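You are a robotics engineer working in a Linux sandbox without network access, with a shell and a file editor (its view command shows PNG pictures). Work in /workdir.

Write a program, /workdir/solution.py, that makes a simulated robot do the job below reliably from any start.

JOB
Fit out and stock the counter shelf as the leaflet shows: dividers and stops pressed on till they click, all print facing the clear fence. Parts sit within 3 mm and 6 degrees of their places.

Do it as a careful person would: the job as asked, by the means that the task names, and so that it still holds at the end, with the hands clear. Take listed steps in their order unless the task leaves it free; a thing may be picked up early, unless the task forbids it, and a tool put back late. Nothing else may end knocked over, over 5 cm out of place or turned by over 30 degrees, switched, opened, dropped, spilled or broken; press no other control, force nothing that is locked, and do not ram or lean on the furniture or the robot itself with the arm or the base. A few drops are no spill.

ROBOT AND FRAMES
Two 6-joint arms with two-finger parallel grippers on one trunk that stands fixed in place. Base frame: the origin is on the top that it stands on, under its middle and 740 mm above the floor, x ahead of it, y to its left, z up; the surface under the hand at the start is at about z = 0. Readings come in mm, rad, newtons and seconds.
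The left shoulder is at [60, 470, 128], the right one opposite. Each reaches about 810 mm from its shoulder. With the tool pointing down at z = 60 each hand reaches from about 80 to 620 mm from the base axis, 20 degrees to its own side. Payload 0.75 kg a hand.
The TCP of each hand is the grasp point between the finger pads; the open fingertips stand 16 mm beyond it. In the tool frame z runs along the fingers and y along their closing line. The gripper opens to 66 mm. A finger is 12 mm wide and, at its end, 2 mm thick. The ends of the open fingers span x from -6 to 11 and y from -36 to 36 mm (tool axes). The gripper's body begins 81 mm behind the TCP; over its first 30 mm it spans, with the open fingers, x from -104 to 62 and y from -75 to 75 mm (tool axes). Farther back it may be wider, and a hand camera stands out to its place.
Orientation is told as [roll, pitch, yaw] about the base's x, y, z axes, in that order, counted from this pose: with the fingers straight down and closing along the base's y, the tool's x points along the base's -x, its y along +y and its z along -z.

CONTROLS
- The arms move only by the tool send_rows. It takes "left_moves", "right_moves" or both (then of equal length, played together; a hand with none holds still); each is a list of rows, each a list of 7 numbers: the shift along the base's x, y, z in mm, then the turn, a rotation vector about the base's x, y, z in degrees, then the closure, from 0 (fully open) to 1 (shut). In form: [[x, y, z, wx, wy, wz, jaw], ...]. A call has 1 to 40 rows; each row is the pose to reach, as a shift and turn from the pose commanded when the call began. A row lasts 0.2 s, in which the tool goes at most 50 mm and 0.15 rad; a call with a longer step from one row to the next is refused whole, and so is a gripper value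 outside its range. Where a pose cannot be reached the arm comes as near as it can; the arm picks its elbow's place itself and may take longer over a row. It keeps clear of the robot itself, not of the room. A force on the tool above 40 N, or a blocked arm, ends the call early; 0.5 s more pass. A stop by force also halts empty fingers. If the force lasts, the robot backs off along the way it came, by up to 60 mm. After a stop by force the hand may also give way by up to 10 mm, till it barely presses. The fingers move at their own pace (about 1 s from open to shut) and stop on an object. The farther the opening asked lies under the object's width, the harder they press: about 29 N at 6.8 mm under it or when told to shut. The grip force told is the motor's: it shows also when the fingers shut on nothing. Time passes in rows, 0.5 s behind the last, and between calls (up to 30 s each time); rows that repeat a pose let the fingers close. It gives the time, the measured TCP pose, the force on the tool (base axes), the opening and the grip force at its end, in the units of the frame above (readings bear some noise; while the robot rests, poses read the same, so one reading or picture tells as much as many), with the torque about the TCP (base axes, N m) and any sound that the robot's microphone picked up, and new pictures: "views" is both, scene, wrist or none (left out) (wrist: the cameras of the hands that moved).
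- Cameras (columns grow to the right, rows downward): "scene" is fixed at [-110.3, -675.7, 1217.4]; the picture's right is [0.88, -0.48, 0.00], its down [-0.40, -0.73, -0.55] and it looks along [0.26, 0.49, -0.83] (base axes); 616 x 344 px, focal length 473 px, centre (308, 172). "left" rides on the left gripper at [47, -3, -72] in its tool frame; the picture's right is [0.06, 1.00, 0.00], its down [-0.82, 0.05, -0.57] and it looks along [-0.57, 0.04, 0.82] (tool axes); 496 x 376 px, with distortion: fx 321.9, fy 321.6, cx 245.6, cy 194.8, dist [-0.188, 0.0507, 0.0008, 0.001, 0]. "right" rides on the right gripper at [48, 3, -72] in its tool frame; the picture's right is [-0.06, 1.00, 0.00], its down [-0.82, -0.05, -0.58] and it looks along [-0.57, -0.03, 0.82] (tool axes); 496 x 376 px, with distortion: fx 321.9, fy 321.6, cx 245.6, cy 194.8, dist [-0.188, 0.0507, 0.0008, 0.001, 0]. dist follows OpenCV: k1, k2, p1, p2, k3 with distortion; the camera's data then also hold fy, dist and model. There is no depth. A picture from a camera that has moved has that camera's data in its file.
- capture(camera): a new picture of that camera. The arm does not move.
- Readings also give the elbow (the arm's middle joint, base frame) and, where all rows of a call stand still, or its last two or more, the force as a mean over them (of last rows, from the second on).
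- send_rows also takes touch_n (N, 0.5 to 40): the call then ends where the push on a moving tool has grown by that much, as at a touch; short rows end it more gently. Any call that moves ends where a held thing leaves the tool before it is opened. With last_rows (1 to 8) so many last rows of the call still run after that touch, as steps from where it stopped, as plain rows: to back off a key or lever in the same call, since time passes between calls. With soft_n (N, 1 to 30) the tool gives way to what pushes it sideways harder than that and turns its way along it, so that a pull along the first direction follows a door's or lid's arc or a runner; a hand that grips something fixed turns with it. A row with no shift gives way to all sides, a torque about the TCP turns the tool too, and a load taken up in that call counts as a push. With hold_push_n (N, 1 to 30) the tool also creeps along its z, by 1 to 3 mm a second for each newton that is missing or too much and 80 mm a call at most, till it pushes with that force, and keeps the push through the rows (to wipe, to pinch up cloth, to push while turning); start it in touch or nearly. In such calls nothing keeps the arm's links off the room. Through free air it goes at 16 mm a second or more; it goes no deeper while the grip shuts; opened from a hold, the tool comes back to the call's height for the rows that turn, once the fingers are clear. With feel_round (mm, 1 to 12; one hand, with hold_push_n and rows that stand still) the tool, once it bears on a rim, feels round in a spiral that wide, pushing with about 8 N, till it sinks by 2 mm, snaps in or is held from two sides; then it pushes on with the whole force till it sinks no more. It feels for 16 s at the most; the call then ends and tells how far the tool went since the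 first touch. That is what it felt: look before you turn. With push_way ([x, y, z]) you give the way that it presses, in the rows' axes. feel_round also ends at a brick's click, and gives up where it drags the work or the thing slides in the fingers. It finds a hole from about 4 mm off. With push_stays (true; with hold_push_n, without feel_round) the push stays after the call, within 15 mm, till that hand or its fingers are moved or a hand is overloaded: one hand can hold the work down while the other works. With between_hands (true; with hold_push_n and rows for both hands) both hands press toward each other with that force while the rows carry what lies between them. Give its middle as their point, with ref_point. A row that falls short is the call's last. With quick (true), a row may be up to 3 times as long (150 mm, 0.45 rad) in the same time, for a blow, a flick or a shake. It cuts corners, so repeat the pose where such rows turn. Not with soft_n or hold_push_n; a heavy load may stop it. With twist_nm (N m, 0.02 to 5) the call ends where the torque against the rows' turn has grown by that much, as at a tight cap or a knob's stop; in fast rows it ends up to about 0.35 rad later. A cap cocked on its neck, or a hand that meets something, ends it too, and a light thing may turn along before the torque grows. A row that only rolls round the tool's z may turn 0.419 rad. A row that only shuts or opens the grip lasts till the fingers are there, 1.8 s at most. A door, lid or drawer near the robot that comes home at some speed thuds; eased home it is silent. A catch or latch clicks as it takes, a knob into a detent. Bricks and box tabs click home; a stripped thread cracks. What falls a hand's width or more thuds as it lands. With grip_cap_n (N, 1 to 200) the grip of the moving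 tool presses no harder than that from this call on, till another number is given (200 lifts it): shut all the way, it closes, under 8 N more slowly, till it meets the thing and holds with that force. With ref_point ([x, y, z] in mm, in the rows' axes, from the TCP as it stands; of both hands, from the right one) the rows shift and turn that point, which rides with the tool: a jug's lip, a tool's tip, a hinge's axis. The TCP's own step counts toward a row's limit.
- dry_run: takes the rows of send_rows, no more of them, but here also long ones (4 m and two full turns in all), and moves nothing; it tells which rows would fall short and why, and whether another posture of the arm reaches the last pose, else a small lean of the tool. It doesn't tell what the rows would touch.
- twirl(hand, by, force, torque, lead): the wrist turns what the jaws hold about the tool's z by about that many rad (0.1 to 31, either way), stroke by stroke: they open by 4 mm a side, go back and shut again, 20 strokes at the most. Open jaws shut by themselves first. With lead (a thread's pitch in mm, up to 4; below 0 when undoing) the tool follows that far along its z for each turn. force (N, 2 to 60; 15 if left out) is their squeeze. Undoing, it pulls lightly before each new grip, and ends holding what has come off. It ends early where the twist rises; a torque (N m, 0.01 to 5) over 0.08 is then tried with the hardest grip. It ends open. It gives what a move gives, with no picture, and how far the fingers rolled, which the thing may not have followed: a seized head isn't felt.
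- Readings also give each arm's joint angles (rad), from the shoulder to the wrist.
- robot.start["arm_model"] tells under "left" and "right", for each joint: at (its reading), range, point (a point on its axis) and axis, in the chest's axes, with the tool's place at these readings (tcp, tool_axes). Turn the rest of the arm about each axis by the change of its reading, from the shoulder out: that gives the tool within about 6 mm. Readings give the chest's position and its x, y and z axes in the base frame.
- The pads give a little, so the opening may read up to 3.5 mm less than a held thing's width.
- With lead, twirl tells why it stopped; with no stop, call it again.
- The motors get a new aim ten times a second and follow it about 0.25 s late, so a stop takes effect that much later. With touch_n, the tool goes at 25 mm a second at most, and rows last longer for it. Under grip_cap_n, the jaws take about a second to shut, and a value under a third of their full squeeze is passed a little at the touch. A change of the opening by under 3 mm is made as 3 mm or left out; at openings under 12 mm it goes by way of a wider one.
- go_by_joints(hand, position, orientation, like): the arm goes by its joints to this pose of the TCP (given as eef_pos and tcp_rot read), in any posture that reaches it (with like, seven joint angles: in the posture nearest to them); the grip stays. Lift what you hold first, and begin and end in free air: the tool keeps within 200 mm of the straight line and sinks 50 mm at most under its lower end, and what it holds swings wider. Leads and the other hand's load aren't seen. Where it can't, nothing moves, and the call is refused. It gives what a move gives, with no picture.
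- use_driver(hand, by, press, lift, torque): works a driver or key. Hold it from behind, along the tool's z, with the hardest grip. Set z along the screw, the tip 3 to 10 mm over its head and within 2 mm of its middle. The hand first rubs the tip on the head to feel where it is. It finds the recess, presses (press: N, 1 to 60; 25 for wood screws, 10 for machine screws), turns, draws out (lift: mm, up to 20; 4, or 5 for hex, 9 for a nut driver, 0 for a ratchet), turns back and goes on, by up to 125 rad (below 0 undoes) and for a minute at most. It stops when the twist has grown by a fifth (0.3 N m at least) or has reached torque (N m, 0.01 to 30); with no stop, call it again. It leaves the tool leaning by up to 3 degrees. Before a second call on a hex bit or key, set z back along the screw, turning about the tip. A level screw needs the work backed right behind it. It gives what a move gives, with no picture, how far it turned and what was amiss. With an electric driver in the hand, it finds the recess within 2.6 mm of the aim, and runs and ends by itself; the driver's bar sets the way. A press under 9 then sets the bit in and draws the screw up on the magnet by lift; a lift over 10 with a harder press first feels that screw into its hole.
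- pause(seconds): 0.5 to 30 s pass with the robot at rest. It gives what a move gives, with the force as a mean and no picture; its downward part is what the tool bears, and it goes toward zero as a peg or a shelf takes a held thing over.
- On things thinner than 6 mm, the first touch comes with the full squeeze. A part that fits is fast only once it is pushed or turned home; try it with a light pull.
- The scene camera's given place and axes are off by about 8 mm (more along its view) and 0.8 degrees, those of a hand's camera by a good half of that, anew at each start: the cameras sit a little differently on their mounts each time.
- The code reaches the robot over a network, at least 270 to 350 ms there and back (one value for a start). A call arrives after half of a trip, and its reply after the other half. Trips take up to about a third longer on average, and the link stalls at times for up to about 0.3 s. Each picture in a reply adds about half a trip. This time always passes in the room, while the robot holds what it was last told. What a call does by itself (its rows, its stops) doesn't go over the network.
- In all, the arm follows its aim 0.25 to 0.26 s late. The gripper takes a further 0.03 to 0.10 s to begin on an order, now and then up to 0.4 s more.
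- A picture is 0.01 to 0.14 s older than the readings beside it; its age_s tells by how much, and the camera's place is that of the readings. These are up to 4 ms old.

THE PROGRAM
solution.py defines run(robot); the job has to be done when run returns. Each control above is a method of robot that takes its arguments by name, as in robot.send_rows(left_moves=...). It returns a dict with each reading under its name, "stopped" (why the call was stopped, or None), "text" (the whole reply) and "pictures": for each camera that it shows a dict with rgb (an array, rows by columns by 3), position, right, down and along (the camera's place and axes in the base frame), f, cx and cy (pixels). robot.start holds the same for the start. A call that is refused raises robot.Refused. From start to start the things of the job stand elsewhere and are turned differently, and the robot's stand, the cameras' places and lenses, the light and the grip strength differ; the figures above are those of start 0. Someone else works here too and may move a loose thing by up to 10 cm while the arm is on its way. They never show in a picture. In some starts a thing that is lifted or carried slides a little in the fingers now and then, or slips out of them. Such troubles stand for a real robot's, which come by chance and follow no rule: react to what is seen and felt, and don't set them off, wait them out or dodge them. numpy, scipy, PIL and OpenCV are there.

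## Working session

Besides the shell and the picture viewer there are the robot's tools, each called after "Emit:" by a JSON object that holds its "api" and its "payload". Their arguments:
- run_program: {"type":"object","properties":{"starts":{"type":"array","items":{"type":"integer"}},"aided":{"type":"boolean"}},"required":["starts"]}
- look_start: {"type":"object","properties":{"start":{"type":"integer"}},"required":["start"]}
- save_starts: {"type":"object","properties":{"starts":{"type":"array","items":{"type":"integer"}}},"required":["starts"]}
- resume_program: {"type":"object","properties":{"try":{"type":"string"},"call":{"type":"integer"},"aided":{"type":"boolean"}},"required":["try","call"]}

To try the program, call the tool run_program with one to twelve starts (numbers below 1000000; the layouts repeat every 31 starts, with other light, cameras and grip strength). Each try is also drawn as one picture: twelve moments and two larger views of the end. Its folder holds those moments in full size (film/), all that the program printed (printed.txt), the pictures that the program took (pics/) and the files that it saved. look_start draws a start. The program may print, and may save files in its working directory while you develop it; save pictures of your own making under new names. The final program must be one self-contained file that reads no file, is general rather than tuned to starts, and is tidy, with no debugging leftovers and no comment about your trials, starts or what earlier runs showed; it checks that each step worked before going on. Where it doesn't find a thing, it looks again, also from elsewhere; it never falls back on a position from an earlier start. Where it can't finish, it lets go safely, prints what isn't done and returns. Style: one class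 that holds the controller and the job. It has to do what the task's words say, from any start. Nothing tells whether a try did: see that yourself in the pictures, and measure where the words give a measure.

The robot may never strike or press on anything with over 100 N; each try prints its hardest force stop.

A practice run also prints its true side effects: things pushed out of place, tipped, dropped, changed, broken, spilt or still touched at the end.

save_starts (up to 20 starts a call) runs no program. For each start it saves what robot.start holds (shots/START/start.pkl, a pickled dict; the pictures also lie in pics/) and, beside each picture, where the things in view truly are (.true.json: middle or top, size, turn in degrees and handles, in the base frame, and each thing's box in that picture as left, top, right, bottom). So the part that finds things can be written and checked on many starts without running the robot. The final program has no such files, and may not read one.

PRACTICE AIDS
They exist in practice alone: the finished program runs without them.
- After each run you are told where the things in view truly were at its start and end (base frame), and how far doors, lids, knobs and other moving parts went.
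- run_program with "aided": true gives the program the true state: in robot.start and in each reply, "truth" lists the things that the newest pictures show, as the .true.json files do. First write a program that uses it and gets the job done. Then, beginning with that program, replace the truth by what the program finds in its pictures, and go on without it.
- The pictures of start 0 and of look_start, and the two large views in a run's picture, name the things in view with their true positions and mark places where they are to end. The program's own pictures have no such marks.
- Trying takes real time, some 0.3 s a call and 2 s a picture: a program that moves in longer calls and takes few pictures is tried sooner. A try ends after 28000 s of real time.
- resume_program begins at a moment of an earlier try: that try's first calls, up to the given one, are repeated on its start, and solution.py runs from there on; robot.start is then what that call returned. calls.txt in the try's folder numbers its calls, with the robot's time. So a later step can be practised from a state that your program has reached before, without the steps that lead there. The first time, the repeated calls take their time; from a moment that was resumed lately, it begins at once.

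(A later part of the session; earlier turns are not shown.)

```bash
cd /workdir && cat src/d_plan.py
```

```text
# ---------------------------------------------------------------- grasps

# Where each part belongs, in the shelf's frame and in the leaflet's order.
PLACES = {
    'stop': [shift(x, STUD_Y, DECK) for x in STUDS],
    'divider': [shift(x, RAIL_Y, DECK) @ about('z', 90) for x in RAILS],
    'fence': [shift(0, FENCE_Y, DECK)],
    **{kind: [shift(x, PACK_Y, DECK)] for kind, x in zip(PACK_SIZES, STUDS)},
    'header': [shift(0, HEADER_Y, DECK)],
}
STEPS = [('stop',), ('divider',), ('fence',), tuple(PACK_SIZES), ('header',)]
PRINTED, CLICKING, PANELS = (*PACK_SIZES, 'header'), ('stop', 'divider'), ('fence', 'header')

# For a part that stands: the fingertips' height on it and their places along it, the tool's greatest lean,
# the play on each side as they come down, and the heights over its seat at which it arrives and enters its place.
HOLDS = {
    'stop': Record(height=22, along=(0,), lean=30, play=9, hover=40, entry=8),
    'divider': Record(height=35, along=(0, 38), lean=45, play=9, hover=40, entry=8),
    'fence': Record(height=23.5, along=(0, 30, 55, 65, 75, 85, 95, 105), lean=40, play=6, hover=40, entry=10),
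    'header': Record(height=112, along=(0, 20, 40, 60), lean=35, play=10, hover=45, entry=20),
    'green': Record(height=47, along=(0, 12, 25), lean=60, play=10.5, hover=70, entry=11),
    'blue': Record(height=68, along=(0, 8), lean=60, play=10.5, hover=70, entry=11),
    'red': Record(height=54, along=(0, 10, 18), lean=60, play=10.5, hover=70, entry=11),
}
RISE = 40.0
RELEASE = 10.0
DETOUR = 8.0
HARD = 24.0
SHELF_LEEWAY = 40.0
SPARE_TRAVEL = np.array([.008, .05, .03, .05, .04, .1])


def make_grasp(tips, lean, width, play, cost):
    """A grasp whose fingertips lie at the pose tips, in the part's frame, and close along its y."""
    return Record(pose=tips @ about('y', lean) @ DOWN @ shift(*-TIP), tips=tips[:3, 3], width=width,
                  opening=min(width + 2 * play, FULL_OPENING), cost=cost + (lean / 15) ** 2, square=True)


def standing_grasps(kind):
    hold, (a, b, _) = HOLDS[kind], SHAPES[kind].high
    places, leans = {side * x for x in hold.along for side in (1, -1)}, range(-hold.lean, hold.lean + 1, 5)
    ways = [(yaw, 2 * b if kind in PACK_SIZES else 3.5) for yaw in (0, 180)]
    grasps = [make_grasp(about('z', yaw) @ shift(x, 0, hold.height), lean, width, hold.play, (3 * x / a) ** 2)
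              for (yaw, width), x, lean in itertools.product(ways, places, leans)]
    grasps = [grasp for grasp in grasps if clearance(grasp.pose @ GRIPPER_BODY, SHAPES[kind].solids) > 8]
    return sorted(grasps, key=lambda grasp: grasp.cost)


def lying_grasps():
    """Grasps across the foot of a stop that lies on its side."""
    T = lying('stop')
    foot = apply(T, (0, 0, 7))
    grasps = [make_grasp(inverse(T) @ shift(0, foot[1], 3.5 + 5.5 * np.sin(np.radians(abs(lean)))) @ about('z', yaw)
                         @ about('x', skew), lean, 32, 9, (skew / 5) ** 2)
              for yaw in (90, 270) for lean in range(-40, 41, 5) for skew in (0, 5, -5, 10, -10)]
    return sorted(grasps, key=lambda grasp: grasp.cost)


STANDING_GRASPS = {kind: standing_grasps(kind) for kind in HOLDS}
LYING_GRASPS = {'stop': lying_grasps()}


def stands(T):
    return T[2, 2] > .9


def grasps_at(kind, T):
    return STANDING_GRASPS[kind] if stands(T) else LYING_GRASPS.get(kind, [])


def skewed_grasps(kind, T):
    """Grasps that are turned about the upright against the part's faces: good enough to move it."""
    grasps = []
    for grasp, skew in itertools.product(grasps_at(kind, T), (10, -10, 20, -20, 30, -30)):
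        skewed = twisted(shift(*grasp.tips), np.r_[NOWHERE, T[2, :3] * np.radians(skew)], grasp.pose)
        opening = min(grasp.opening + abs(skew), FULL_OPENING)
        if clearance(skewed @ gripper_solids(opening), SHAPES[kind].solids) > 2:
            grasps.append(Record(**{**vars(grasp), 'pose': skewed, 'opening': opening, 'square': False,
                                    'cost': grasp.cost + (skew / 7) ** 2}))
    return sorted(grasps, key=lambda grasp: grasp.cost)


def standing_grasp(kind, grasp):
    return kind not in LYING_GRASPS or abs(grasp.pose[1, 1]) > .7


def fit_to_insert(kind, grasp):
    """A part that has to click is pushed home only by a grasp over its middle."""
    return grasp.square and (kind not in CLICKING or (standing_grasp(kind, grasp) and abs(grasp.tips[0]) < 10))


def held_grasp(grasp, in_hand):
    """The grasp as it has turned out, given the part's pose in the hand."""
    return Record(**{**vars(grasp), 'pose': inverse(in_hand), 'tips': apply(inverse(in_hand), TIP), 'cost': 0.0})


def reaching_joints(arm, T, opening, solids, rise=RISE, room=2.5):
    """The joint angles at this pose if the tool can come straight down to it from that much higher, else None."""
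    q = natural_joints(arm, T)
    if q is None or np.min([q - arm.limits[:, 0], arm.limits[:, 1] - q] - SPARE_TRAVEL) < 0:
        return None
    lifts = np.array([shift(z=z) @ T for z in (0, rise / 2, rise)])[:, None]
    body = arm_room(arm, GRIPPER_BODY, q, solids)
    free = (body.gap > 2 * room and body.height > 15 and clearance(lifts @ GRIPPER_BODY, solids) > 2 * room
            and clearance(lifts @ finger_solids(opening), solids) > room)
    return q if free and solve_joints(arm, shift(z=rise) @ T, q) is not None else None


def cramped(arm, q):
    """Whether the gripper comes so near the robot's body that the robot may refuse the posture."""
    return q[2] > TIGHT_FOLD or clearance(forward(arm, q)[0] @ gripper_solids(FULL_OPENING), TRUNK) < 20


def strain(q):
    """The cost of working near the end of the shoulder's swing."""
    return max(0, (q[0] - WIDEST_SWING + .045) / .01) ** 2


def pinched(in_hand, grasp):
    """The part's pose in the hand once the shut fingers have squared and centred it."""
    way = in_hand[:3, :3] @ np.round(grasp.pose[:3, 1])
    tips = apply(in_hand, grasp.tips)
    return rigid(shift(tips[0], 0, tips[2]) @ pose(turn(np.cross(way, (0, 1, 0)))) @ shift(*-tips) @ in_hand)


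def can_share(giver, taker):
    """Whether both grippers find room on the part."""
    if clearance(giver.grasp.pose @ GRIPPER_BODY, taker.grasp.pose @ GRIPPER_BODY) < 20:
        return False
    coming = [taker.grasp.pose @ shift(z=-back) @ gripper_solids(taker.grasp.opening) for back in (0, RISE)]
    return clearance(coming, giver.grasp.pose @ gripper_solids(giver.grasp.width + RELEASE)) > 5


def find_meeting(kind, giver, taker, solids):
    """A pose in the air at which a part can pass from one hold (hand and grasp) to the other, or None."""
    holds = (giver, taker)
    tips = (giver.grasp.tips + taker.grasp.tips) / 2
    wrists = [apply(hold.grasp.pose, (0, 0, -200)) - tips for hold in holds]
    across = unit(wrists[0] - wrists[1]) * SIDE[giver.hand.name]
    ahead = unit(np.cross(across, wrists[0] + wrists[1]))
    upright = inverse(pose(np.c_[ahead, across, np.cross(ahead, across)], tips))
    for (x, y, z), yaw, pitch in MEETINGS:
        T = shift(x, y, z) @ about('z', yaw) @ about('y', pitch) @ upright
        if lowest(solids_of(kind, T)) < FLOOR + 12 or clearance(solids_of(kind, T), solids) < 40:
            continue
        postures = [natural_joints(hold.hand.arm, T @ hold.grasp.pose) for hold in holds]
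        if all(q is not None and np.min([q - hold.hand.arm.limits[:, 0], hold.hand.arm.limits[:, 1] - q]) > .1
               and solve_joints(hold.hand.arm, T @ hold.grasp.pose @ shift(z=-2 * RISE), q) is not None
               and (room := arm_room(hold.hand.arm, gripper_solids(hold.grasp.opening), q, solids)).gap > 40
               and room.height > FLOOR for hold, q in zip(holds, postures)):
            return T
    return None


MEETINGS = [((x, y, z), yaw, pitch) for z in (140, 190, 240, 290) for yaw in (0, 25, -25) for pitch in (0, -20)
            for x in (300, 370, 230) for y in (0, 60, -60)]


# ---------------------------------------------------------------- where to look from

SURVEY = [(240, -30, 0), (450, -8, 0), (450, 22, 0), (240, 25, 0), (320, -15, -150), (330, 40, -70), (450, 48, 0),
          (460, 66, -70), (460, 72, 0), (430, 72, 85), (320, 50, 150), (240, 72, 35), (260, 62, 0)]
SECOND_SURVEY = [(340, -40, 50), (440, 5, 60), (340, 10, 0), (440, 35, -50), (440, 40, 130), (340, 55, 20),
                 (450, 70, 150), (340, 72, -110), (220, 45, 100), (220, 0, -90)]
SHELF_VIEWS = [(0, 42, 400), (35, 55, 330), (70, 65, 300), (130, 75, 290), (0, 70, 290), (-30, 50, 330),
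               (-70, 60, 320), (-130, 75, 290)]
OUTLOOKS = list(itertools.product(range(0, 360, 20), ((70, 240), (50, 230), (32, 230), (60, 320), (40, 310), (25, 320),
                                                      (50, 420), (32, 420))))
ROUGH_VIEW = np.array([12, 12, 10, .045, .045, .05])
TRUE_VIEW = np.array([2.5, 2.5, 2.5, .008, .008, .008])
IN_HAND = np.array([4, .4, 4, .012, .08, .012])
IN_OTHER_HAND = np.array([5, 5, 5, .05, .05, .05])
ON_TABLE = np.array([7, 7, 2, .01, .01, .08])
ON_SHELF = np.array([2.5, 2.5, 1.5, .01, .01, .04])
TOLERANCE = np.array([2.2, 2.6, 4.5, .07, .07, .07])
NEAR_GUESS = np.array([3, 3, 3, .03, .03, .03])
LEAST_SCORE = .4
FINE = np.array([.5, .5, 1.5, .012, .012, .006])
FAIR = np.array([1.5, 1.5, 1.5, .03, .03, .025])
FREE = (50, 50, 50, .3, .3, .3)
WIDE = (24, 12, 6, 3, 2)


def make_way(thing, cost=np.inf, first=None, last=None, meeting=None, spot=None):
    """How a thing is moved: from the first hold, perhaps through a meeting of the hands, to the last hold or a spot."""
    return Record(thing=thing, cost=cost, first=first, last=last, meeting=meeting, spot=spot)


def cheapest(options):
    return min(options, key=lambda option: option.cost, default=make_way(None))


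def make_thing(kind, base=None, T=np.eye(4)):
    """A thing whose pose is given on its base: a hand, another thing, or None for the table."""
    return Record(kind=kind, base=base, pose=T, lost=base is None, print_known=kind not in PRINTED, home=False)
```

```bash
cd /workdir && cat src/e_control.py
```

```text
# ---------------------------------------------------------------- the controller and the job

class ShelfFitter:
    def __init__(self, robot):
        self.robot, self.hands, self.clicked, self.shelf_slid = robot, [], False, False
        for name in HANDS:
            model = make_arm(robot.start['arm_model'][name], np.array(robot.start['chest position']))
            self.hands.append(Record(name=name, model=model, arm=model, errors=np.zeros(12), jaw=0.0,
                                     lead=np.zeros(6), held=None, grasp=None))
        self.read(robot.start)
        for hand in self.hands:
            hand.aim, hand.sight = hand.q.copy(), make_view(robot.start['pictures'][hand.name])
            hand.camera = inverse(self.pose_of(hand)) @ hand.sight.pose
        self.body = TRUNK + [solid(shift(*hand.model.points[1][:2]), (-a, -a, 0), (a, a, top))
                             for hand in self.hands for a, top in ((72, 12), (48, 165))]
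        self.fixtures, self.views = self.body + UNSEEN_TABLE, []
        self.shelf, self.holder = make_thing('shelf'), make_thing('holder')
        self.things = [self.shelf, self.holder,
                       make_thing('fence', self.holder, shift(0, -HOLDER_SLOTS, HOLDER_FLOOR)),
                       make_thing('header', self.holder, shift(0, HOLDER_SLOTS, HOLDER_FLOOR)),
                       *[make_thing(kind) for kind in (*PACK_SIZES, *CLICKING) for _ in PLACES[kind]]]

    # ------------------------------------------------------------ where things are

    def other(self, hand):
        return self.hands[hand is self.hands[0]]

    def pose_of(self, item):
        """The pose of a hand's tool or of a thing."""
        if item is None:
            return np.eye(4)
        return forward(item.arm, item.q)[0] if hasattr(item, 'arm') else self.pose_of(item.base) @ item.pose

    def put(self, thing, T, base):
        thing.base, thing.pose = base, rigid(inverse(self.pose_of(base)) @ T)

    def lose(self, thing):
        self.put(thing, self.pose_of(thing), None)
        thing.lost, thing.home = True, False

    def shape_of(self, thing):
        """The thing's shape with all that it carries."""
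        shape = SHAPES[thing.kind]
        for part in self.things:
            if part.base is thing:
                shape = joined(shape, SHAPES[part.kind], part.pose)
        return shape

    def solids(self, *but):
        """The fixtures and all things whose place is known, but for these and what they carry."""
        unknown = [*but, *[thing for thing in self.things if thing.lost]]
        return self.fixtures + [box for thing in self.things
                                if not any(item is thing or item is thing.base for item in unknown)
                                for box in solids_of(thing.kind, self.pose_of(thing))]

    def solids_of_arm(self, hand):
        return arm_solids(hand.arm, hand.q, hand.opening)

    def floor(self):
        """The height that a travelling hand keeps: above all things whose place is unknown."""
        return max([FLOOR] + [self.shape_of(thing).high[2] + 12 for thing in self.things if thing.lost])

    # ------------------------------------------------------------ moving

    def read(self, reply):
        self.reply = reply
        self.clicked |= 'snap' in str(reply.get('heard'))
        for hand in self.hands:
            R = Rotation.from_euler('xyz', reply[f'{hand.name}_tcp_rot']).as_matrix()
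            q = np.array(reply[f'{hand.name}_joint angles'])[JOINTS]
            T, J, _ = forward(hand.model, q)
            error = difference(pose(R, reply[f'{hand.name}_eef_pos']) @ DOWN, T) * POSE_WEIGHTS
            J = J * POSE_WEIGHTS[:, None]
            hand.q = q + np.linalg.solve(J.T @ J + 25 * np.eye(6), J.T @ error)
            hand.opening = reply[f'{hand.name}_opening']
            hand.force = np.array(reply[f'{hand.name}_contact_force'])

    def send(self, hand, aims, **options):
        """Commands these joint angles in turn. False if the arm was stopped."""
        aims = [np.r_[min(aim[0], WIDEST_SWING + .003), aim[1:]] for aim in aims]
        aims = [q for a, b in zip([hand.aim, *aims], aims) for q in spaced(hand.model, [a, b], 46)]
        for first in range(0, len(aims), 40):
            rows = rows_to(hand.model, hand.aim, aims[first:first + 40], hand.jaw)
            self.read(self.robot.send_rows(**{f'{hand.name}_moves': rows}, **options))
            hand.aim = aims[first + len(rows) - 1]
            if self.reply['stopped'] or ('out of reach' in self.reply['text'] and np.abs(hand.aim - hand.q).max() > .1):
                hand.aim = hand.q.copy()
                return False
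        return True

    def permits(self, hand, q):
        """Whether the robot lets the arm take this posture, with a little to spare."""
        waypoints = [hand.q, raised(hand.arm, q, 60, -30), raised(hand.arm, q, -3, 3)]
        if any(waypoint is None for waypoint in waypoints):
            return False
        rows = rows_to(hand.model, hand.aim, spaced(hand.model, waypoints, 90), hand.jaw)
        return f'{len(rows)} (row' not in self.robot.dry_run(**{f'{hand.name}_moves': rows})['text']

    def follow(self, hand, waypoints, pace=40.0, **options):
        """Leads the joints along the waypoints, pace mm a row, with each aim ahead by the joint's dead band."""
        start, lead, aims = hand.q, hand.lead, []
        hand.aim, path = start + lead, spaced(hand.model, [start, *waypoints], pace)
        for before, q in zip([start, *path], path):
            lead = np.clip(lead + 8 * (q - before), -DEAD_BAND, DEAD_BAND)
            aims.append(q + lead)
        done = self.send(hand, aims + aims[-1:], **options)
        slack = np.clip(hand.aim - hand.q, -.8 * DEAD_BAND, .8 * DEAD_BAND)
        stuck = (np.abs(hand.q - start) < .002) & (np.abs(path - start).max() < .3)
        hand.lead = np.where(stuck, slack, lead) if done else np.zeros(6)
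        return done

    def glide(self, hand, goal, pace=12.0, **options):
        """Takes the tool to the goal in a straight line."""
        line = straight_line(hand.arm, hand.q, goal)
        return line is not None and self.follow(hand, line, pace, **options)

    def settle(self, hand, goal, point=TIP, within=FINE):
        """Trims the joints till the point, given in the tool's frame, lies at its goal. The wrist does most."""
        for _ in range(8):
            error = difference(goal @ shift(*point), self.pose_of(hand) @ shift(*point)) / within
            if np.abs(error).max() < 1:
                return True
            J = jacobian_at(hand.arm, hand.q, point) / np.array(within)[:, None]
            step = np.linalg.solve(J.T @ J + np.diag(1 / TRIM ** 2), J.T @ error)
            against = (step * hand.lead < 0) & (np.abs(step) < .35 * DEAD_BAND)
            step = np.linalg.solve(J.T @ J + np.diag(1 / TRIM ** 2 + 1e9 * against), J.T @ error)
            if not self.follow(hand, [hand.q + step], 12) or norm(hand.force) > 14:
                return False
        return False

    def set_opening(self, hand, opening):
        if abs(hand.jaw - (1 - opening / FULL_OPENING)) > .005:
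            hand.jaw = float(1 - opening / FULL_OPENING)
            self.send(hand, [hand.aim] * 2)

    def travel(self, hand, goal):
        """Takes the hand round all obstacles to the goal, a pose or joint angles."""
        q = goal if goal.ndim == 1 else natural_joints(hand.arm, goal)
        solids = self.solids(hand) + self.solids_of_arm(self.other(hand))
        route = None if q is None else find_route(hand.arm, hand_solids(hand), hand.q, q, solids, self.floor())
        return route is not None and self.follow(hand, route)

    def park(self, hand):
        T = tool_pose((330, SIDE[hand.name] * 520, 330), 0)
        return norm(self.pose_of(hand)[:3, 3] - T[:3, 3]) < 40 or self.travel(hand, T)

    # ------------------------------------------------------------ looking

    def capture(self, hand):
        view = make_view(self.robot.capture(camera=hand.name)['pictures'][hand.name])
        view.hand, view.q, view.others = hand, hand.q.copy(), self.solids_of_arm(self.other(hand))
        view.pose = self.pose_of(hand) @ hand.camera
        view.covered = finger_cover(view, self.pose_of(hand), hand.opening)
        return view

    def find_fingers(self, hand):
        """Measures where the open fingers stand before the hand's camera."""
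        view, T = self.capture(hand), self.pose_of(hand)
        hand.sight.covered, view.covered = view.covered, np.zeros_like(view.covered)
        fit = best_fit([view], finger_edges(hand.opening), T, T, (6, 6, 8, .006, .006, .006), 12, WIDE)
        if fit.score > .7:
            hand.camera = inverse(fit.pose) @ T @ hand.camera
            hand.arm = corrected_arm(hand, hand.errors)
        return fit.score > .7

    def look_from(self, hand, poses):
        """A view from the first of these tool poses that the hand gets to, or None."""
        for T in poses:
            if self.travel(hand, T):
                return self.capture(hand)
        return None

    def look_at(self, target, worth):
        """A view of the target by an empty hand, from where a picture would have the greatest worth; or None."""
        options = []
        for hand in self.hands:
            if hand.held is None:
                busy = self.solids_of_arm(self.other(hand)) if self.other(hand).held else []
                solids, gripper = np.array(self.solids() + busy), gripper_solids(FULL_OPENING)
                for azimuth, (elevation, distance) in OUTLOOKS:
                    q = natural_joints(hand.arm, looking_pose(hand, target, distance, azimuth, elevation))
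                    room = None if q is None else arm_room(hand.arm, gripper, q, solids)
                    if room and room.gap > 35 and room.height > self.floor() - 10:
                        view = Record(**{**vars(hand.sight), 'pose': room.pose @ hand.camera, 'others': busy})
                        options.append((worth(view), hand, q))
        for value, hand, q in sorted(options, key=lambda option: -option[0])[:8]:
            if self.other(hand).held is None:
                self.park(self.other(hand))
            if value > 0 and self.travel(hand, q):
                self.set_opening(hand, FULL_OPENING)
                return self.capture(hand)
        return None

    def refit(self, views, thing, spread, tries=8):
        """Corrects the thing's pose by the views. False if they don't show it near there."""
        T, shape = self.pose_of(thing), self.shape_of(thing)
        held = thing.base is views[0].hand
        frame = self.pose_of(thing.base) @ shift(*TIP) if held else shift(*apply(T, SHAPES[thing.kind].middle))
        fit = best_fit(views, shape, T, frame, spread, tries, WIDE, self.solids(thing))
        seen = fit.score > LEAST_SCORE and fit.count > 15
        if seen:
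            self.put(thing, fit.pose, thing.base)
        return seen

    def register(self, view):
        """Corrects the view's pose by the shelf. False if it doesn't show the shelf."""
        fit = best_fit([view], self.shape_of(self.shelf), self.shelf.pose, view.pose, 1.5 * TRUE_VIEW, 6, WIDE,
                       self.solids(self.shelf))
        if fit.score > LEAST_SCORE and fit.count > 100:
            view.pose = self.shelf.pose @ inverse(fit.pose) @ view.pose
            return True
        return False

    def sweep(self, hand, stations):
        """Views of the table from stations given as radius and azimuth about the shoulder, and the hand's roll."""
        views, side = [], SIDE[hand.name]
        for radius, azimuth, roll in stations:
            place = apply(on_table(*hand.model.points[1][:2], -side * azimuth), (radius, 0, 305))
            views.append(self.look_from(hand, [tool_pose(place, -side * (azimuth + roll))]))
        self.park(hand)
        return [view for view in views if view]

    # ------------------------------------------------------------ taking stock

    def survey(self):
        """Calibrates the hands and looks over the table."""
        for hand in self.hands:
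            self.park(hand)
        for hand in self.hands:
            for yaw in (0, -60, 60):
                if self.travel(hand, tool_pose((300, SIDE[hand.name] * 400, 320), yaw * SIDE[hand.name])):
                    if self.find_fingers(hand):
                        break
            views = self.sweep(hand, SURVEY)
            hand.table = table_tint(views)
            self.views += views
        if not self.calibrate():
            for hand in self.hands:
                self.views += self.sweep(hand, SECOND_SURVEY)
            require(self.calibrate(), 'the shelf was not found')
        self.fixtures = self.body + find_leaflets(self.views)
        self.find_lost(self.views, WORK_AREA)

    def calibrate(self):
        """Finds the shelf and, from how the cameras see it, the errors of both arms."""
        shape, trials = SHAPES['shelf'], []
        for _, place in likely_places('shelf', self.views, WORK_AREA, 1):
            for view, way in itertools.product(best_views(self.views, shape, place, [], 3), EITHER_WAY):
                trials.append((best_fit([view], shape, place @ way, view.pose, ROUGH_VIEW, 10, WIDE).score, place @ way))
        if not trials or max(score for score, _ in trials) < .55:
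            return False
        shelf = max(trials, key=lambda trial: trial[0])[1]
        for hand in self.hands:
            middle = shelf[:3, 3] + UP * DECK
            x, y, _ = middle - hand.model.points[1]
            for azimuth, elevation, distance in SHELF_VIEWS:
                azimuth = np.degrees(np.arctan2(y, x)) - SIDE[hand.name] * azimuth
                view = self.look_from(hand, [looking_pose(hand, middle, distance + more, azimuth, elevation - more / 8)
                                             for more in (0, 60, 130, 200)])
                self.views += [view] if view else []
            self.park(hand)
        sightings = {}
        for count, tries, spread in ((3, 12, ROUGH_VIEW), (6, 5, ROUGH_VIEW / 3), (14, 1, ROUGH_VIEW / 6)):
            for hand in self.hands:
                for view in best_views([v for v in self.views if v.hand is hand], shape, shelf, [], count):
                    if id(view) not in sightings:
                        fit = best_fit([view], shape, shelf, view.pose, spread, tries, WIDE[2 * (tries == 1):])
                        fit = fit_shape([view], shape, fit.pose, fit.pose, FREE, (3, 2))
                        if fit.score > .55 and fit.count > 300:
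                            sightings[id(view)] = make_sighting(view, fit)
            if not sightings:
                return False
            errors, shelf, _ = fit_errors(self.hands, list(sightings.values()), shelf)
            for hand, own in zip(self.hands, errors):
                hand.errors, hand.arm = own, corrected_arm(hand, own)
            for view in self.views:
                view.pose = forward(view.hand.arm, view.q)[0] @ view.hand.camera
        self.shelf.pose, self.shelf.lost = shelf, False
        return all(sum(s.hand is hand for s in sightings.values()) >= 3 for hand in self.hands)

    def find_lost(self, views, area):
        """Places the lost things where the views suggest them and a close look bears that out."""
        for kind in SEARCHES:
            alike = [thing for thing in self.things if thing.kind == kind]
            lost = [thing for thing in alike if thing.lost]
            fits = search(kind, self.shape_of(lost[0]), views, area, 2 * len(alike) + 1, self.solids()) if lost else []
            for fit in fits:
                taken = kind in PLACES and clearance(solids_of(kind, fit.pose), self.solids()) < -4
                if lost and fit.score > .25 and not taken:
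                    thing = lost[-1]
                    thing.pose, thing.lost, thing.print_known = fit.pose, False, kind not in PRINTED
                    thing.lost = not self.inspect(thing)
                    lost = lost if thing.lost else lost[:-1]

    def inspect(self, thing):
        """Takes a close look at the thing. False if it isn't there."""
        T, shape, blockers = self.pose_of(thing), self.shape_of(thing), self.solids(thing)
        view = self.look_at(apply(T, shape.middle), lambda view: view_worth(view, shape, T, blockers))
        return view is not None and self.refit([view], thing, ON_TABLE)

    def search_again(self, thing, widely):
        """Looks for a lost thing round where it was, or all over the table."""
        for hand in self.hands:
            self.park(hand)
        if widely:
            views = [view for hand in self.hands if hand.held is None for view in self.sweep(hand, SURVEY + SECOND_SURVEY)]
            return self.find_lost(views, WORK_AREA)
        spot, views = thing.pose[:3, 3] * (1, 1, 0), []
        cells = plan_cells(spot - 130, spot + 131, 20, 26).reshape(-1, 3)
        shown = np.zeros(len(cells))

        def showing(view):
            return in_sight(view, cells) & ~hidden(view.pose[:3, 3], cells, self.solids() + view.others)

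        def worth(view):
            apart = min([norm(view.pose[:3, 3] - other.pose[:3, 3]) for other in views] + [200])
            return showing(view) @ .4 ** shown * apart * -view.pose[2, 2] / norm(view.pose[:3, 3] - spot) ** .5

        while len(views) < 3 and (view := self.look_at(spot, worth)):
            views.append(view)
            shown += showing(view)
        reach = 130 + 2 * norm(SHAPES[thing.kind].high[:2])
        return self.find_lost(views, (spot - reach, spot + reach))

    def read_print(self, thing):
        """Looks at the thing's faces till it is sure which one bears the print, and makes that its front."""
        T, blockers, views = self.pose_of(thing), self.solids(thing), []

        def worth(view):
            apart = min([norm(view.pose[:3, 3] - other.pose[:3, 3]) for other in views] + [150])
            way = view.pose[:3, 3] - apply(T, SHAPES[thing.kind].middle)
            shown = len(face_points(view, thing.kind, T, np.sign(way @ T[:3, 1]), blockers))
            return shown * abs(way @ T[:3, 1]) * apart / norm(way) ** 1.5

        for least in (.4, .4, .3, .1):
            view = self.look_at(apply(T, SHAPES[thing.kind].high * (0, 0, .6)), worth)
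            require(view, f'the faces of the {thing.kind} cannot be seen')
            views.append(view)
            self.expect(view, thing)
            T = self.pose_of(thing)
            evidence = print_evidence(views, thing.kind, T, blockers)
            if abs(evidence) > least:
                thing.pose, thing.print_known = thing.pose @ EITHER_WAY[int(evidence < 0)], True
                return
        require(False, f'the print on the {thing.kind} cannot be made out')

    def expect(self, view, thing):
        """Corrects the pose of a thing that stands on the table, or of what it stands in; else that is lost."""
        whole = thing.base if thing.base is self.holder or thing.home else thing
        if not self.refit([view], whole, ON_TABLE):
            self.lose(whole)
        require(not whole.lost, f'the {whole.kind} is not where it was')
```

```bash
cd /workdir && cat src/f_job.py
```

```text
    # ------------------------------------------------------------ planning

    def holds(self, thing, poses, grasps, rise=RISE, hands=None, releasing=False):
        """The holds (hand, grasp, pose on the shelf) in which a hand can come down at these poses, easiest first."""
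        solids, found, tight = np.array(self.solids(thing)), [], 0
        for grasp, hand, T in itertools.product(grasps, hands or self.hands, poses):
            q = reaching_joints(hand.arm, T @ grasp.pose, grasp.width + RELEASE if releasing else grasp.opening, solids, rise)
            if q is not None and (not cramped(hand.arm, q) or (tight < 16 and self.permits(hand, q))):
                found.append(Record(hand=hand, grasp=grasp, seat=inverse(self.shelf.pose) @ T, cost=grasp.cost + strain(q)))
                tight += cramped(hand.arm, q)
        return sorted(found, key=lambda hold: hold.cost)

    def beginnings(self, thing, grasps=grasps_at):
        T = self.pose_of(thing)
        held = [Record(hand=hand, grasp=hand.grasp, cost=0.0) for hand in self.hands if hand.held is thing]
        return held or self.holds(thing, [T], grasps(thing.kind, T))

    def endings(self, thing, seat):
        kind, rise = thing.kind, HOLDS[thing.kind].hover
        goals = [self.shelf.pose @ seat @ way for way in EITHER_WAY[:2 - (kind in PRINTED)]]
        found = [hold for hand in self.hands if hand.held is thing and fit_to_insert(kind, hand.grasp)
                 for hold in self.holds(thing, goals, [hand.grasp], rise, [hand], True)]
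        grasps = [grasp for grasp in STANDING_GRASPS[kind] if fit_to_insert(kind, grasp)]
        return sorted(found + self.holds(thing, goals, grasps, rise, None, True), key=lambda hold: hold.cost)

    def bare_spots(self, thing, upright, gap):
        """Poses on the bare table at which the thing can rest with this gap to all others."""
        cells = plan_cells((60, -540), (560, 330), 0, 6)
        bare = cv2.morphologyEx(np.uint8(bare_table(self.views, cells) > .55), cv2.MORPH_CLOSE, np.ones((3, 3)))
        room = 6 * cv2.distanceTransform(np.pad(bare, 1), cv2.DIST_L2, 3)[1:-1, 1:-1]
        spots = cells[::5, ::5][room[::5, ::5] > 12 + .6 * norm(SHAPES[thing.kind].high[:2])]
        solids = np.array(self.solids() if gap > 50 else self.solids(thing))
        for spot in sorted(spots, key=lambda spot: norm(spot[:2] - (280, 0))):
            for degrees in range(0, 360, 30):
                T = on_table(*spot[:2], degrees) @ (np.eye(4) if upright else lying(thing.kind))
                if clearance(solids_of(thing.kind, T), solids, gap + 1) > gap:
                    yield T

    def relay(self, thing, firsts, takers, cost, gap=18):
        """The way to a spot on the table where one of the takers (holds), if any are named, can take the thing up."""
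        solids = np.array(self.solids(thing))

        def serves(hold, T, room):
            q = reaching_joints(hold.hand.arm, T @ hold.grasp.pose, hold.grasp.opening, solids, room=room)
            return q is not None and not cramped(hold.hand.arm, q) and not strain(q)

        if firsts and thing.kind not in PANELS:
            for T in itertools.islice(self.bare_spots(thing, standing_grasp(thing.kind, firsts[0].grasp), gap), 900):
                if not takers or any(serves(taker, T, 8) for taker in takers[:8]):
                    for first in firsts[:8]:
                        if serves(first, T, 6):
                            return make_way(thing, cost + first.cost, first, spot=T)
        return make_way(thing)

    def passing(self, thing, firsts, lasts, limit):
        """The cheapest way from one hand to the other that costs less than the limit."""
        pairs = [(first, last) for first, last in itertools.product(firsts, lasts)
                 if first.hand is not last.hand and DETOUR + first.cost + last.cost < limit]
        pairs.sort(key=lambda pair: pair[0].cost + pair[1].cost)
        for first, last in itertools.islice((pair for pair in pairs[:40000] if can_share(*pair)), 30):
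            meeting = find_meeting(thing.kind, first, last, np.array(self.solids(thing)))
            if meeting is not None:
                return make_way(thing, DETOUR + first.cost + last.cost, first, last, meeting)
        return make_way(thing)

    def best_way(self, thing, firsts, lasts):
        """The cheapest way from a first hold to a last: direct, by a spot on the table, or from hand to hand."""
        way = cheapest(make_way(thing, first.cost + last.cost, first, last)
                       for first, last in itertools.product(firsts, lasts)
                       if first.hand is last.hand and first.grasp is last.grasp)
        if firsts and standing_grasp(thing.kind, firsts[0].grasp) and DETOUR + firsts[0].cost + lasts[0].cost < way.cost:
            way = cheapest([way, self.relay(thing, firsts, lasts, DETOUR + lasts[0].cost)])
        return cheapest([way, self.passing(thing, [first for first in firsts if first.grasp.square], lasts, way.cost)])

    def detours(self, thing, firsts, lasts):
        """Ways that only prepare the next step: for the other hand to take the thing, or to make room round it."""
        T = self.pose_of(thing)
        if firsts:
            other = self.other(firsts[0].hand)
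            takers = [Record(hand=other, grasp=grasp, cost=grasp.cost, seat=None) for grasp in
                      (STANDING_GRASPS if standing_grasp(thing.kind, firsts[0].grasp) else LYING_GRASPS)[thing.kind]]
            yield self.relay(thing, firsts, takers, HARD + lasts[0].cost)
            backs = [last for last in lasts if last.hand is not other][:60]
            way = self.passing(thing, firsts[:120], [t for t in takers if any(can_share(t, last) for last in backs)], np.inf)
            yield make_way(thing, way.cost + HARD + lasts[0].cost, way.first, way.last, way.meeting)
        if any(hand.held for hand in self.hands):
            return
        for blocker in self.things:
            if blocker is not thing and blocker.kind in PLACES and blocker.base is None and not blocker.lost:
                if norm(blocker.pose[:2, 3] - T[:2, 3]) < 240:
                    blocker.lost = True
                    cost = self.best_way(thing, self.beginnings(thing), lasts).cost
                    blocker.lost = False
                    if cost < HARD:
                        yield self.relay(blocker, self.beginnings(blocker), [], 1.5 * DETOUR + cost, 75)
        if not firsts:
            yield self.relay(thing, self.beginnings(thing, skewed_grasps), lasts, HARD)

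    def next_of(self, kind):
        """The parts of this kind that come next: one in a hand, else any that sit badly, else all loose ones."""
        loose = [thing for thing in self.things if thing.kind == kind and not thing.lost and not thing.home]
        held = [hand.held for hand in self.hands if hand.held]
        return held or [thing for thing in loose if thing.base is self.shelf] or loose

    def plan(self, kind):
        """The best next move for a part of this kind, beginning with the seat that is hardest to reach."""
        things = self.next_of(kind)
        require(things, f'a {kind} was not found')
        require(not self.shelf.lost, 'the shelf was not found')
        if way := self.shelf_shift():
            return way
        kind = things[0].kind
        if not things[0].print_known:
            self.read_print(things[0])
        choices = [lasts for seat in self.free_seats(kind) if (lasts := self.endings(things[0], seat))]
        require(choices, f'no hand reaches the place of the {kind}')
        lasts = min(choices, key=lambda lasts: (lasts[0].cost > DETOUR, len(lasts)))
        way, starts = make_way(None), sorted(((thing, self.beginnings(thing)) for thing in things), key=lambda s: -len(s[1]))
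        for thing, firsts in starts:
            if way.cost > DETOUR + lasts[0].cost:
                way = cheapest([way, self.best_way(thing, firsts, lasts)])
        if way.cost > HARD + lasts[0].cost:
            way = cheapest([way, *self.detours(*starts[0], lasts)])
        require(way.first, f'there is no way to bring the {kind} to its place')
        return way

    def seats_cost(self, shelf):
        """How hard the hardest of the free seats is to reach with the shelf at this pose."""
        solids = np.array([*self.fixtures, *shelf @ self.shape_of(self.shelf).solids])

        def cost_of(kind, seat):
            cost = 2 * HARD
            for grasp, hand in itertools.product(STANDING_GRASPS[kind], self.hands):
                if grasp.cost < cost and fit_to_insert(kind, grasp):
                    q = reaching_joints(hand.arm, shelf @ seat @ grasp.pose, grasp.width + RELEASE, solids, HOLDS[kind].hover)
                    cost = cost if q is None else min(cost, grasp.cost + strain(q))
            return cost

        return max(cost_of(kind, seat) for kind in PLACES for seat in self.free_seats(kind))

    def shelf_shift(self):
        """The way to slide the shelf a little, held by a fitted stop, if that brings its seats into better reach."""
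        stops = sorted((thing for thing in self.things if thing.kind == 'stop' and thing.home), key=lambda s: abs(s.pose[0, 3]))
        if self.shelf_slid or not stops or not self.free_seats('fence') or any(hand.held for hand in self.hands):
            return None
        cost, solids = self.seats_cost(self.shelf.pose), np.array(self.solids(self.shelf))
        spots = [shift(*apply(about('z', degrees), (SHELF_LEEWAY, 0, 0))) @ self.shelf.pose
                 for degrees in (0, 25, -25, 50, -50, 90, -90, 135, -135, 180) if cost > DETOUR]
        way = cheapest(make_way(None, self.seats_cost(spot), spot=spot) for spot in spots
                       if clearance(spot @ self.shape_of(self.shelf).solids, solids) > 8)
        for stop in stops if way.cost < min(cost - DETOUR / 2, 1.5 * DETOUR if self.free_seats('stop') else cost) else ():
            for hold in self.beginnings(stop):
                if reaching_joints(hold.hand.arm, way.spot @ stop.pose @ hold.grasp.pose, 20, solids) is not None:
                    return make_way(stop, way.cost, hold, spot=way.spot)
        return None

    # ------------------------------------------------------------ handling

    def grips(self, hand):
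        return max(1.0, hand.grasp.width - 6) < hand.opening < hand.grasp.width + (4 if hand.grasp.square else 14)

    def close_on(self, hand, thing, grasp):
        """Takes the open fingers to the thing, shuts them on it and tells its pose in the hand."""
        goal = self.pose_of(thing) @ grasp.pose
        require(self.glide(hand, goal, 8), f'the way to the {thing.kind} is blocked')
        self.settle(hand, goal, within=FAIR)
        T, hand.grasp = self.pose_of(thing), grasp
        in_hand = inverse(self.pose_of(hand)) @ T
        self.set_opening(hand, 0)
        self.send(hand, [hand.aim] * 2)
        if not self.grips(hand):
            self.set_opening(hand, grasp.opening)
            require(False, f'the fingers missed the {thing.kind}')
        return pinched(in_hand, grasp) if grasp.square else in_hand

    def carry(self, hand, thing, in_hand):
        hand.held, thing.base, thing.pose = thing, hand, in_hand

    def let_go(self, hand, way):
        """Opens the fingers a little and draws them back by this shift."""
        hand.held = None
        self.set_opening(hand, hand.grasp.width + RELEASE if hand.grasp.square else hand.grasp.opening)
        self.glide(hand, shift(*way) @ self.pose_of(hand))

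    def take_hold(self, hand, thing, grasp):
        self.park(self.other(hand))
        require(self.travel(hand, shift(z=RISE) @ self.pose_of(thing) @ grasp.pose), f'no path to the {thing.kind}')
        self.set_opening(hand, grasp.opening)
        self.expect(self.capture(hand), thing)
        above = shift(z=.7 * RISE) @ self.pose_of(thing) @ grasp.pose
        require(self.glide(hand, above), f'the {thing.kind} is out of reach')
        self.settle(hand, above, within=FAIR)
        self.expect(self.capture(hand), thing)
        return self.close_on(hand, thing, grasp)

    def pick_up(self, hand, thing, grasp):
        self.carry(hand, thing, self.take_hold(hand, thing, grasp))
        require(self.glide(hand, shift(z=RISE) @ self.pose_of(hand), 8) and self.grips(hand),
                f'the {thing.kind} was not lifted')

    def slide_shelf(self, hand, stop, grasp, spot):
        """Slides the shelf over the table by one of its stops."""
        way, self.shelf_slid = (spot - self.shelf.pose)[:3, 3], True
        self.take_hold(hand, stop, grasp)
        start = self.pose_of(hand)
        self.glide(hand, shift(*way) @ start, 4)
        self.shelf.pose = shift(*(self.pose_of(hand) - start)[:2, 3]) @ self.shelf.pose
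        self.let_go(hand, UP * RISE)
        self.expect(self.capture(hand), self.shelf)

    def look_at_load(self, hand, views):
        """Corrects the pose of what the hand holds by these views, the first of which is its own."""
        thing = hand.held
        require(self.grips(hand), f'the {thing.kind} has left the fingers')
        for scale, tries in ((.25, 4), (1, 12), (3, 40))[len(views) - 1:]:
            if self.refit(views, thing, IN_HAND * (scale, 1, scale, 1, scale, 1), tries):
                break
        hand.grasp = held_grasp(hand.grasp, thing.pose)

    def hand_over(self, giver, grasp, meeting):
        thing, taker = giver.held, self.other(giver)
        self.park(taker)
        require(self.travel(giver, meeting @ inverse(thing.pose)), 'no path to where the hands meet')
        self.look_at_load(giver, [self.capture(giver)])
        self.set_opening(taker, grasp.opening)
        for move, back in ((self.travel, 1.5 * RISE), (self.glide, .8 * RISE)):
            require(move(taker, self.pose_of(thing) @ grasp.pose @ shift(z=-back)), f'no path to the held {thing.kind}')
            require(self.refit([self.capture(taker)], thing, IN_OTHER_HAND, 14), f'the held {thing.kind} is not seen')
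        self.carry(taker, thing, self.close_on(taker, thing, grasp))
        self.let_go(giver, -RISE * self.pose_of(giver)[:3, 2])
        self.park(giver)

    def set_down(self, hand, spot):
        thing = hand.held
        self.park(self.other(hand))
        require(self.travel(hand, shift(z=RISE) @ spot @ inverse(thing.pose)), f'no path to set the {thing.kind} down')
        self.look_at_load(hand, [self.capture(hand)])
        for height in (6, -2):
            self.glide(hand, shift(z=height) @ spot @ inverse(thing.pose), 8)
        self.put(thing, shift(*(self.pose_of(thing) - spot)[:2, 3]) @ spot, None)
        self.let_go(hand, UP * RISE)

    # ------------------------------------------------------------ fitting

    def over(self, hand, seat, height):
        """The tool's pose that holds its load this high over the seat."""
        return self.shelf.pose @ shift(z=height) @ seat @ inverse(hand.held.pose)

    def height_over(self, thing, seat):
        return (inverse(self.shelf.pose @ seat) @ self.pose_of(thing))[2, 3]

    def call_witness(self, hand, seat):
        """Takes the other hand to where it sees the load and its seat from the side."""
        thing, foot = hand.held, (self.shelf.pose @ seat)[:3, 3]
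        T, shape, shelf = self.pose_of(thing), SHAPES[thing.kind], self.shape_of(self.shelf)
        round_load, round_shelf = self.solids(thing), self.solids(self.shelf)

        def worth(view):
            aside = .1 + abs(T[:3, 1] @ unit(view.pose[:3, 3] - foot))
            return aside ** 2 * view_worth(view, shape, T, round_load) * view_worth(view, shelf, self.shelf.pose, round_shelf) ** .5

        return self.look_at(foot + UP * 15, worth)

    def measure(self, hand, witness):
        """Corrects the poses of the shelf and of the hand's load by its own view and, if there is one, the witness's."""
        own, items = self.capture(hand), (hand.held, self.shelf)
        self.expect(own, self.shelf)
        if not (witness and self.register(witness)):
            return self.look_at_load(hand, [own])
        witness.guess = witness.pose
        self.look_at_load(hand, [own, witness])
        bodies = [Record(shape=self.shape_of(item), pose=self.pose_of(item), guess=self.pose_of(item), spread=spread,
                         blockers=self.solids(item)) for item, spread in zip(items, (IN_HAND, NEAR_GUESS))]
        fit_together(own, witness, bodies, self.pose_of(hand) @ shift(*TIP), FREE)
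        for item, body in zip(items, bodies):
            self.put(item, body.pose, item.base)

    def press(self, hand, seat, force, sway=0.0):
        """Pushes the load straight down on its seat with this force; the wrist can sway it round a circle meanwhile."""
        q = solve_joints(hand.arm, self.over(hand, seat, self.height_over(hand.held, seat)), hand.q)
        q = hand.q if q is None else q
        J = jacobian_at(hand.arm, q, hand.held.pose[:3, 3])
        aim = q + hand.lead - J[2] * force / 1000 / STIFFNESS
        circle = [sway * np.array([np.cos(t), np.sin(t)]) for t in np.linspace(0, 2 * np.pi, 11) if sway]
        swayed = [aim + np.r_[0, 0, 0, np.linalg.lstsq(J[:2, 3:5], point, rcond=.1)[0], 0] for point in circle]
        self.send(hand, [aim, *swayed, aim, aim])

    def enter(self, hand, seat, witness):
        """Lowers the load into its place, feeling round for it. False if it stays on the rim."""
        thing, entry = hand.held, HOLDS[hand.held.kind].entry
        self.measure(hand, witness)
        self.glide(hand, self.over(hand, seat, entry + 3), 6)
        self.settle(hand, self.over(hand, seat, entry + 3), thing.pose[:3, 3])
        self.glide(hand, self.over(hand, seat, entry - 4), 3)
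        for sway in (0, 2, 3.5):
            if self.height_over(thing, seat) > entry - 3.5:
                self.press(hand, seat, 7, sway)
        return self.clicked or self.height_over(thing, seat) < entry - 3.5

    def click_home(self, hand, seat):
        """Presses harder and harder till the load clicks."""
        for force in (10, 16, 21, 26, 31, 36, 42, 48):
            if not self.clicked and hand.force[2] < 30:
                self.press(hand, seat, force, 1.0 * (force > 30))
        self.press(hand, seat, 0)
        return self.clicked

    def sits_right(self, thing, seat, views):
        """Measures a part that has been let go on the shelf, and tells whether it's in its place."""
        guess = self.pose_of(thing)
        self.put(thing, guess, None)
        views = [view for view in views if self.register(view)]
        thing.lost = bool(views) and not self.refit(views, thing, ON_SHELF)
        if not thing.lost:
            self.put(thing, self.pose_of(thing), self.shelf)
        off = difference(inverse(self.shelf.pose) @ self.pose_of(thing), seat)
        return not thing.lost and (np.abs(off) < TOLERANCE).all()

    def insert(self, hand, seat):
        thing, hold = hand.held, HOLDS[hand.held.kind]
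        self.park(self.other(hand))
        require(self.travel(hand, self.over(hand, seat, hold.hover)), f'no path to the place of the {thing.kind}')
        self.measure(hand, None)
        if thing.kind in PACK_SIZES:
            self.glide(hand, self.over(hand, seat, hold.hover - 8))
            self.settle(hand, self.over(hand, seat, hold.hover - 8), thing.pose[:3, 3], FAIR)
        require(self.glide(hand, self.over(hand, seat, hold.entry + 9), 8), f'the place of the {thing.kind} is blocked')
        witness, self.clicked = self.call_witness(hand, seat), False
        for _ in range(6):
            if self.enter(hand, seat, witness) and self.push_home(hand, seat):
                break
            self.glide(hand, self.over(hand, seat, hold.entry + 6), 6)
            witness = witness and self.capture(witness.hand)
        else:
            require(False, f'the {thing.kind} does not go home')
        left_at = inverse(self.shelf.pose) @ self.pose_of(thing)
        thing.base, thing.pose = self.shelf, shift(*(left_at - seat)[:2, 3]) @ seat if thing.kind in PACK_SIZES else seat
        self.let_go(hand, UP * RISE)
        thing.home = self.clicked or self.sits_right(thing, seat, [self.capture(each) for each in self.hands
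                                                                   if each is hand or witness])
        require(thing.home, f'the {thing.kind} does not sit right')

    def push_home(self, hand, seat):
        if hand.held.kind in CLICKING:
            return self.click_home(hand, seat)
        self.glide(hand, self.over(hand, seat, -2), 4)
        return self.height_over(hand.held, seat) < HOLDS[hand.held.kind].entry / 2

    # ------------------------------------------------------------ the job

    def free_seats(self, kind):
        taken = [thing.pose[0, 3] for thing in self.things if thing.kind == kind and thing.home]
        return [seat for seat in PLACES[kind] if all(abs(seat[0, 3] - x) > 10 for x in taken)]

    def advance(self, kind):
        """Brings one part to its place, or a step nearer to that."""
        way = self.plan(kind)
        hand, thing = way.first.hand, way.thing
        if thing.home:
            return self.slide_shelf(hand, thing, way.first.grasp, way.spot)
        if hand.held is None:
            self.pick_up(hand, thing, way.first.grasp)
        if way.spot is not None:
            return self.set_down(hand, way.spot)
        if way.meeting is not None:
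            self.hand_over(hand, way.last.grasp, way.meeting)
        return way.last.seat is None or self.insert(way.last.hand, way.last.seat)

    def recover(self):
        """After a trouble: notes what has left the fingers, lifts the hands clear and looks for what is lost."""
        for hand in self.hands:
            if hand.held and not self.grips(hand):
                self.lose(hand.held)
                hand.held = None
            if lowest(self.pose_of(hand) @ hand_solids(hand)) < FLOOR:
                self.glide(hand, shift(z=RISE) @ self.pose_of(hand))
        for widely in (False, True):
            for thing in self.things:
                if thing.lost:
                    self.search_again(thing, widely)

    def missing(self, kinds):
        return [kind for kind in kinds if self.free_seats(kind)]

    def pick_cost(self, kind):
        return cheapest(hold for thing in self.next_of(kind) if thing.kind == kind for hold in self.beginnings(thing)).cost

    def fill(self, kinds):
        """Carries out one step of the leaflet. False if that fails again and again."""
        seats, troubles = sum(len(PLACES[kind]) for kind in kinds), 0
        for _ in range(10 + 5 * seats):
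            missing = self.missing(kinds)
            if not missing or troubles > 4 + seats:
                break
            try:
                self.advance(min(missing, key=self.pick_cost) if missing[1:] else missing[0])
            except (RuntimeError, self.robot.Refused) as trouble:
                print(f'Trouble: {trouble}.')
                troubles += 1
                self.recover()
        return not self.missing(kinds)

    def work(self):
        self.survey()
        all(self.fill(kinds) for kinds in STEPS)
        for hand in self.hands:
            self.park(hand)


def run(robot):
    ShelfFitter(robot).work()
```

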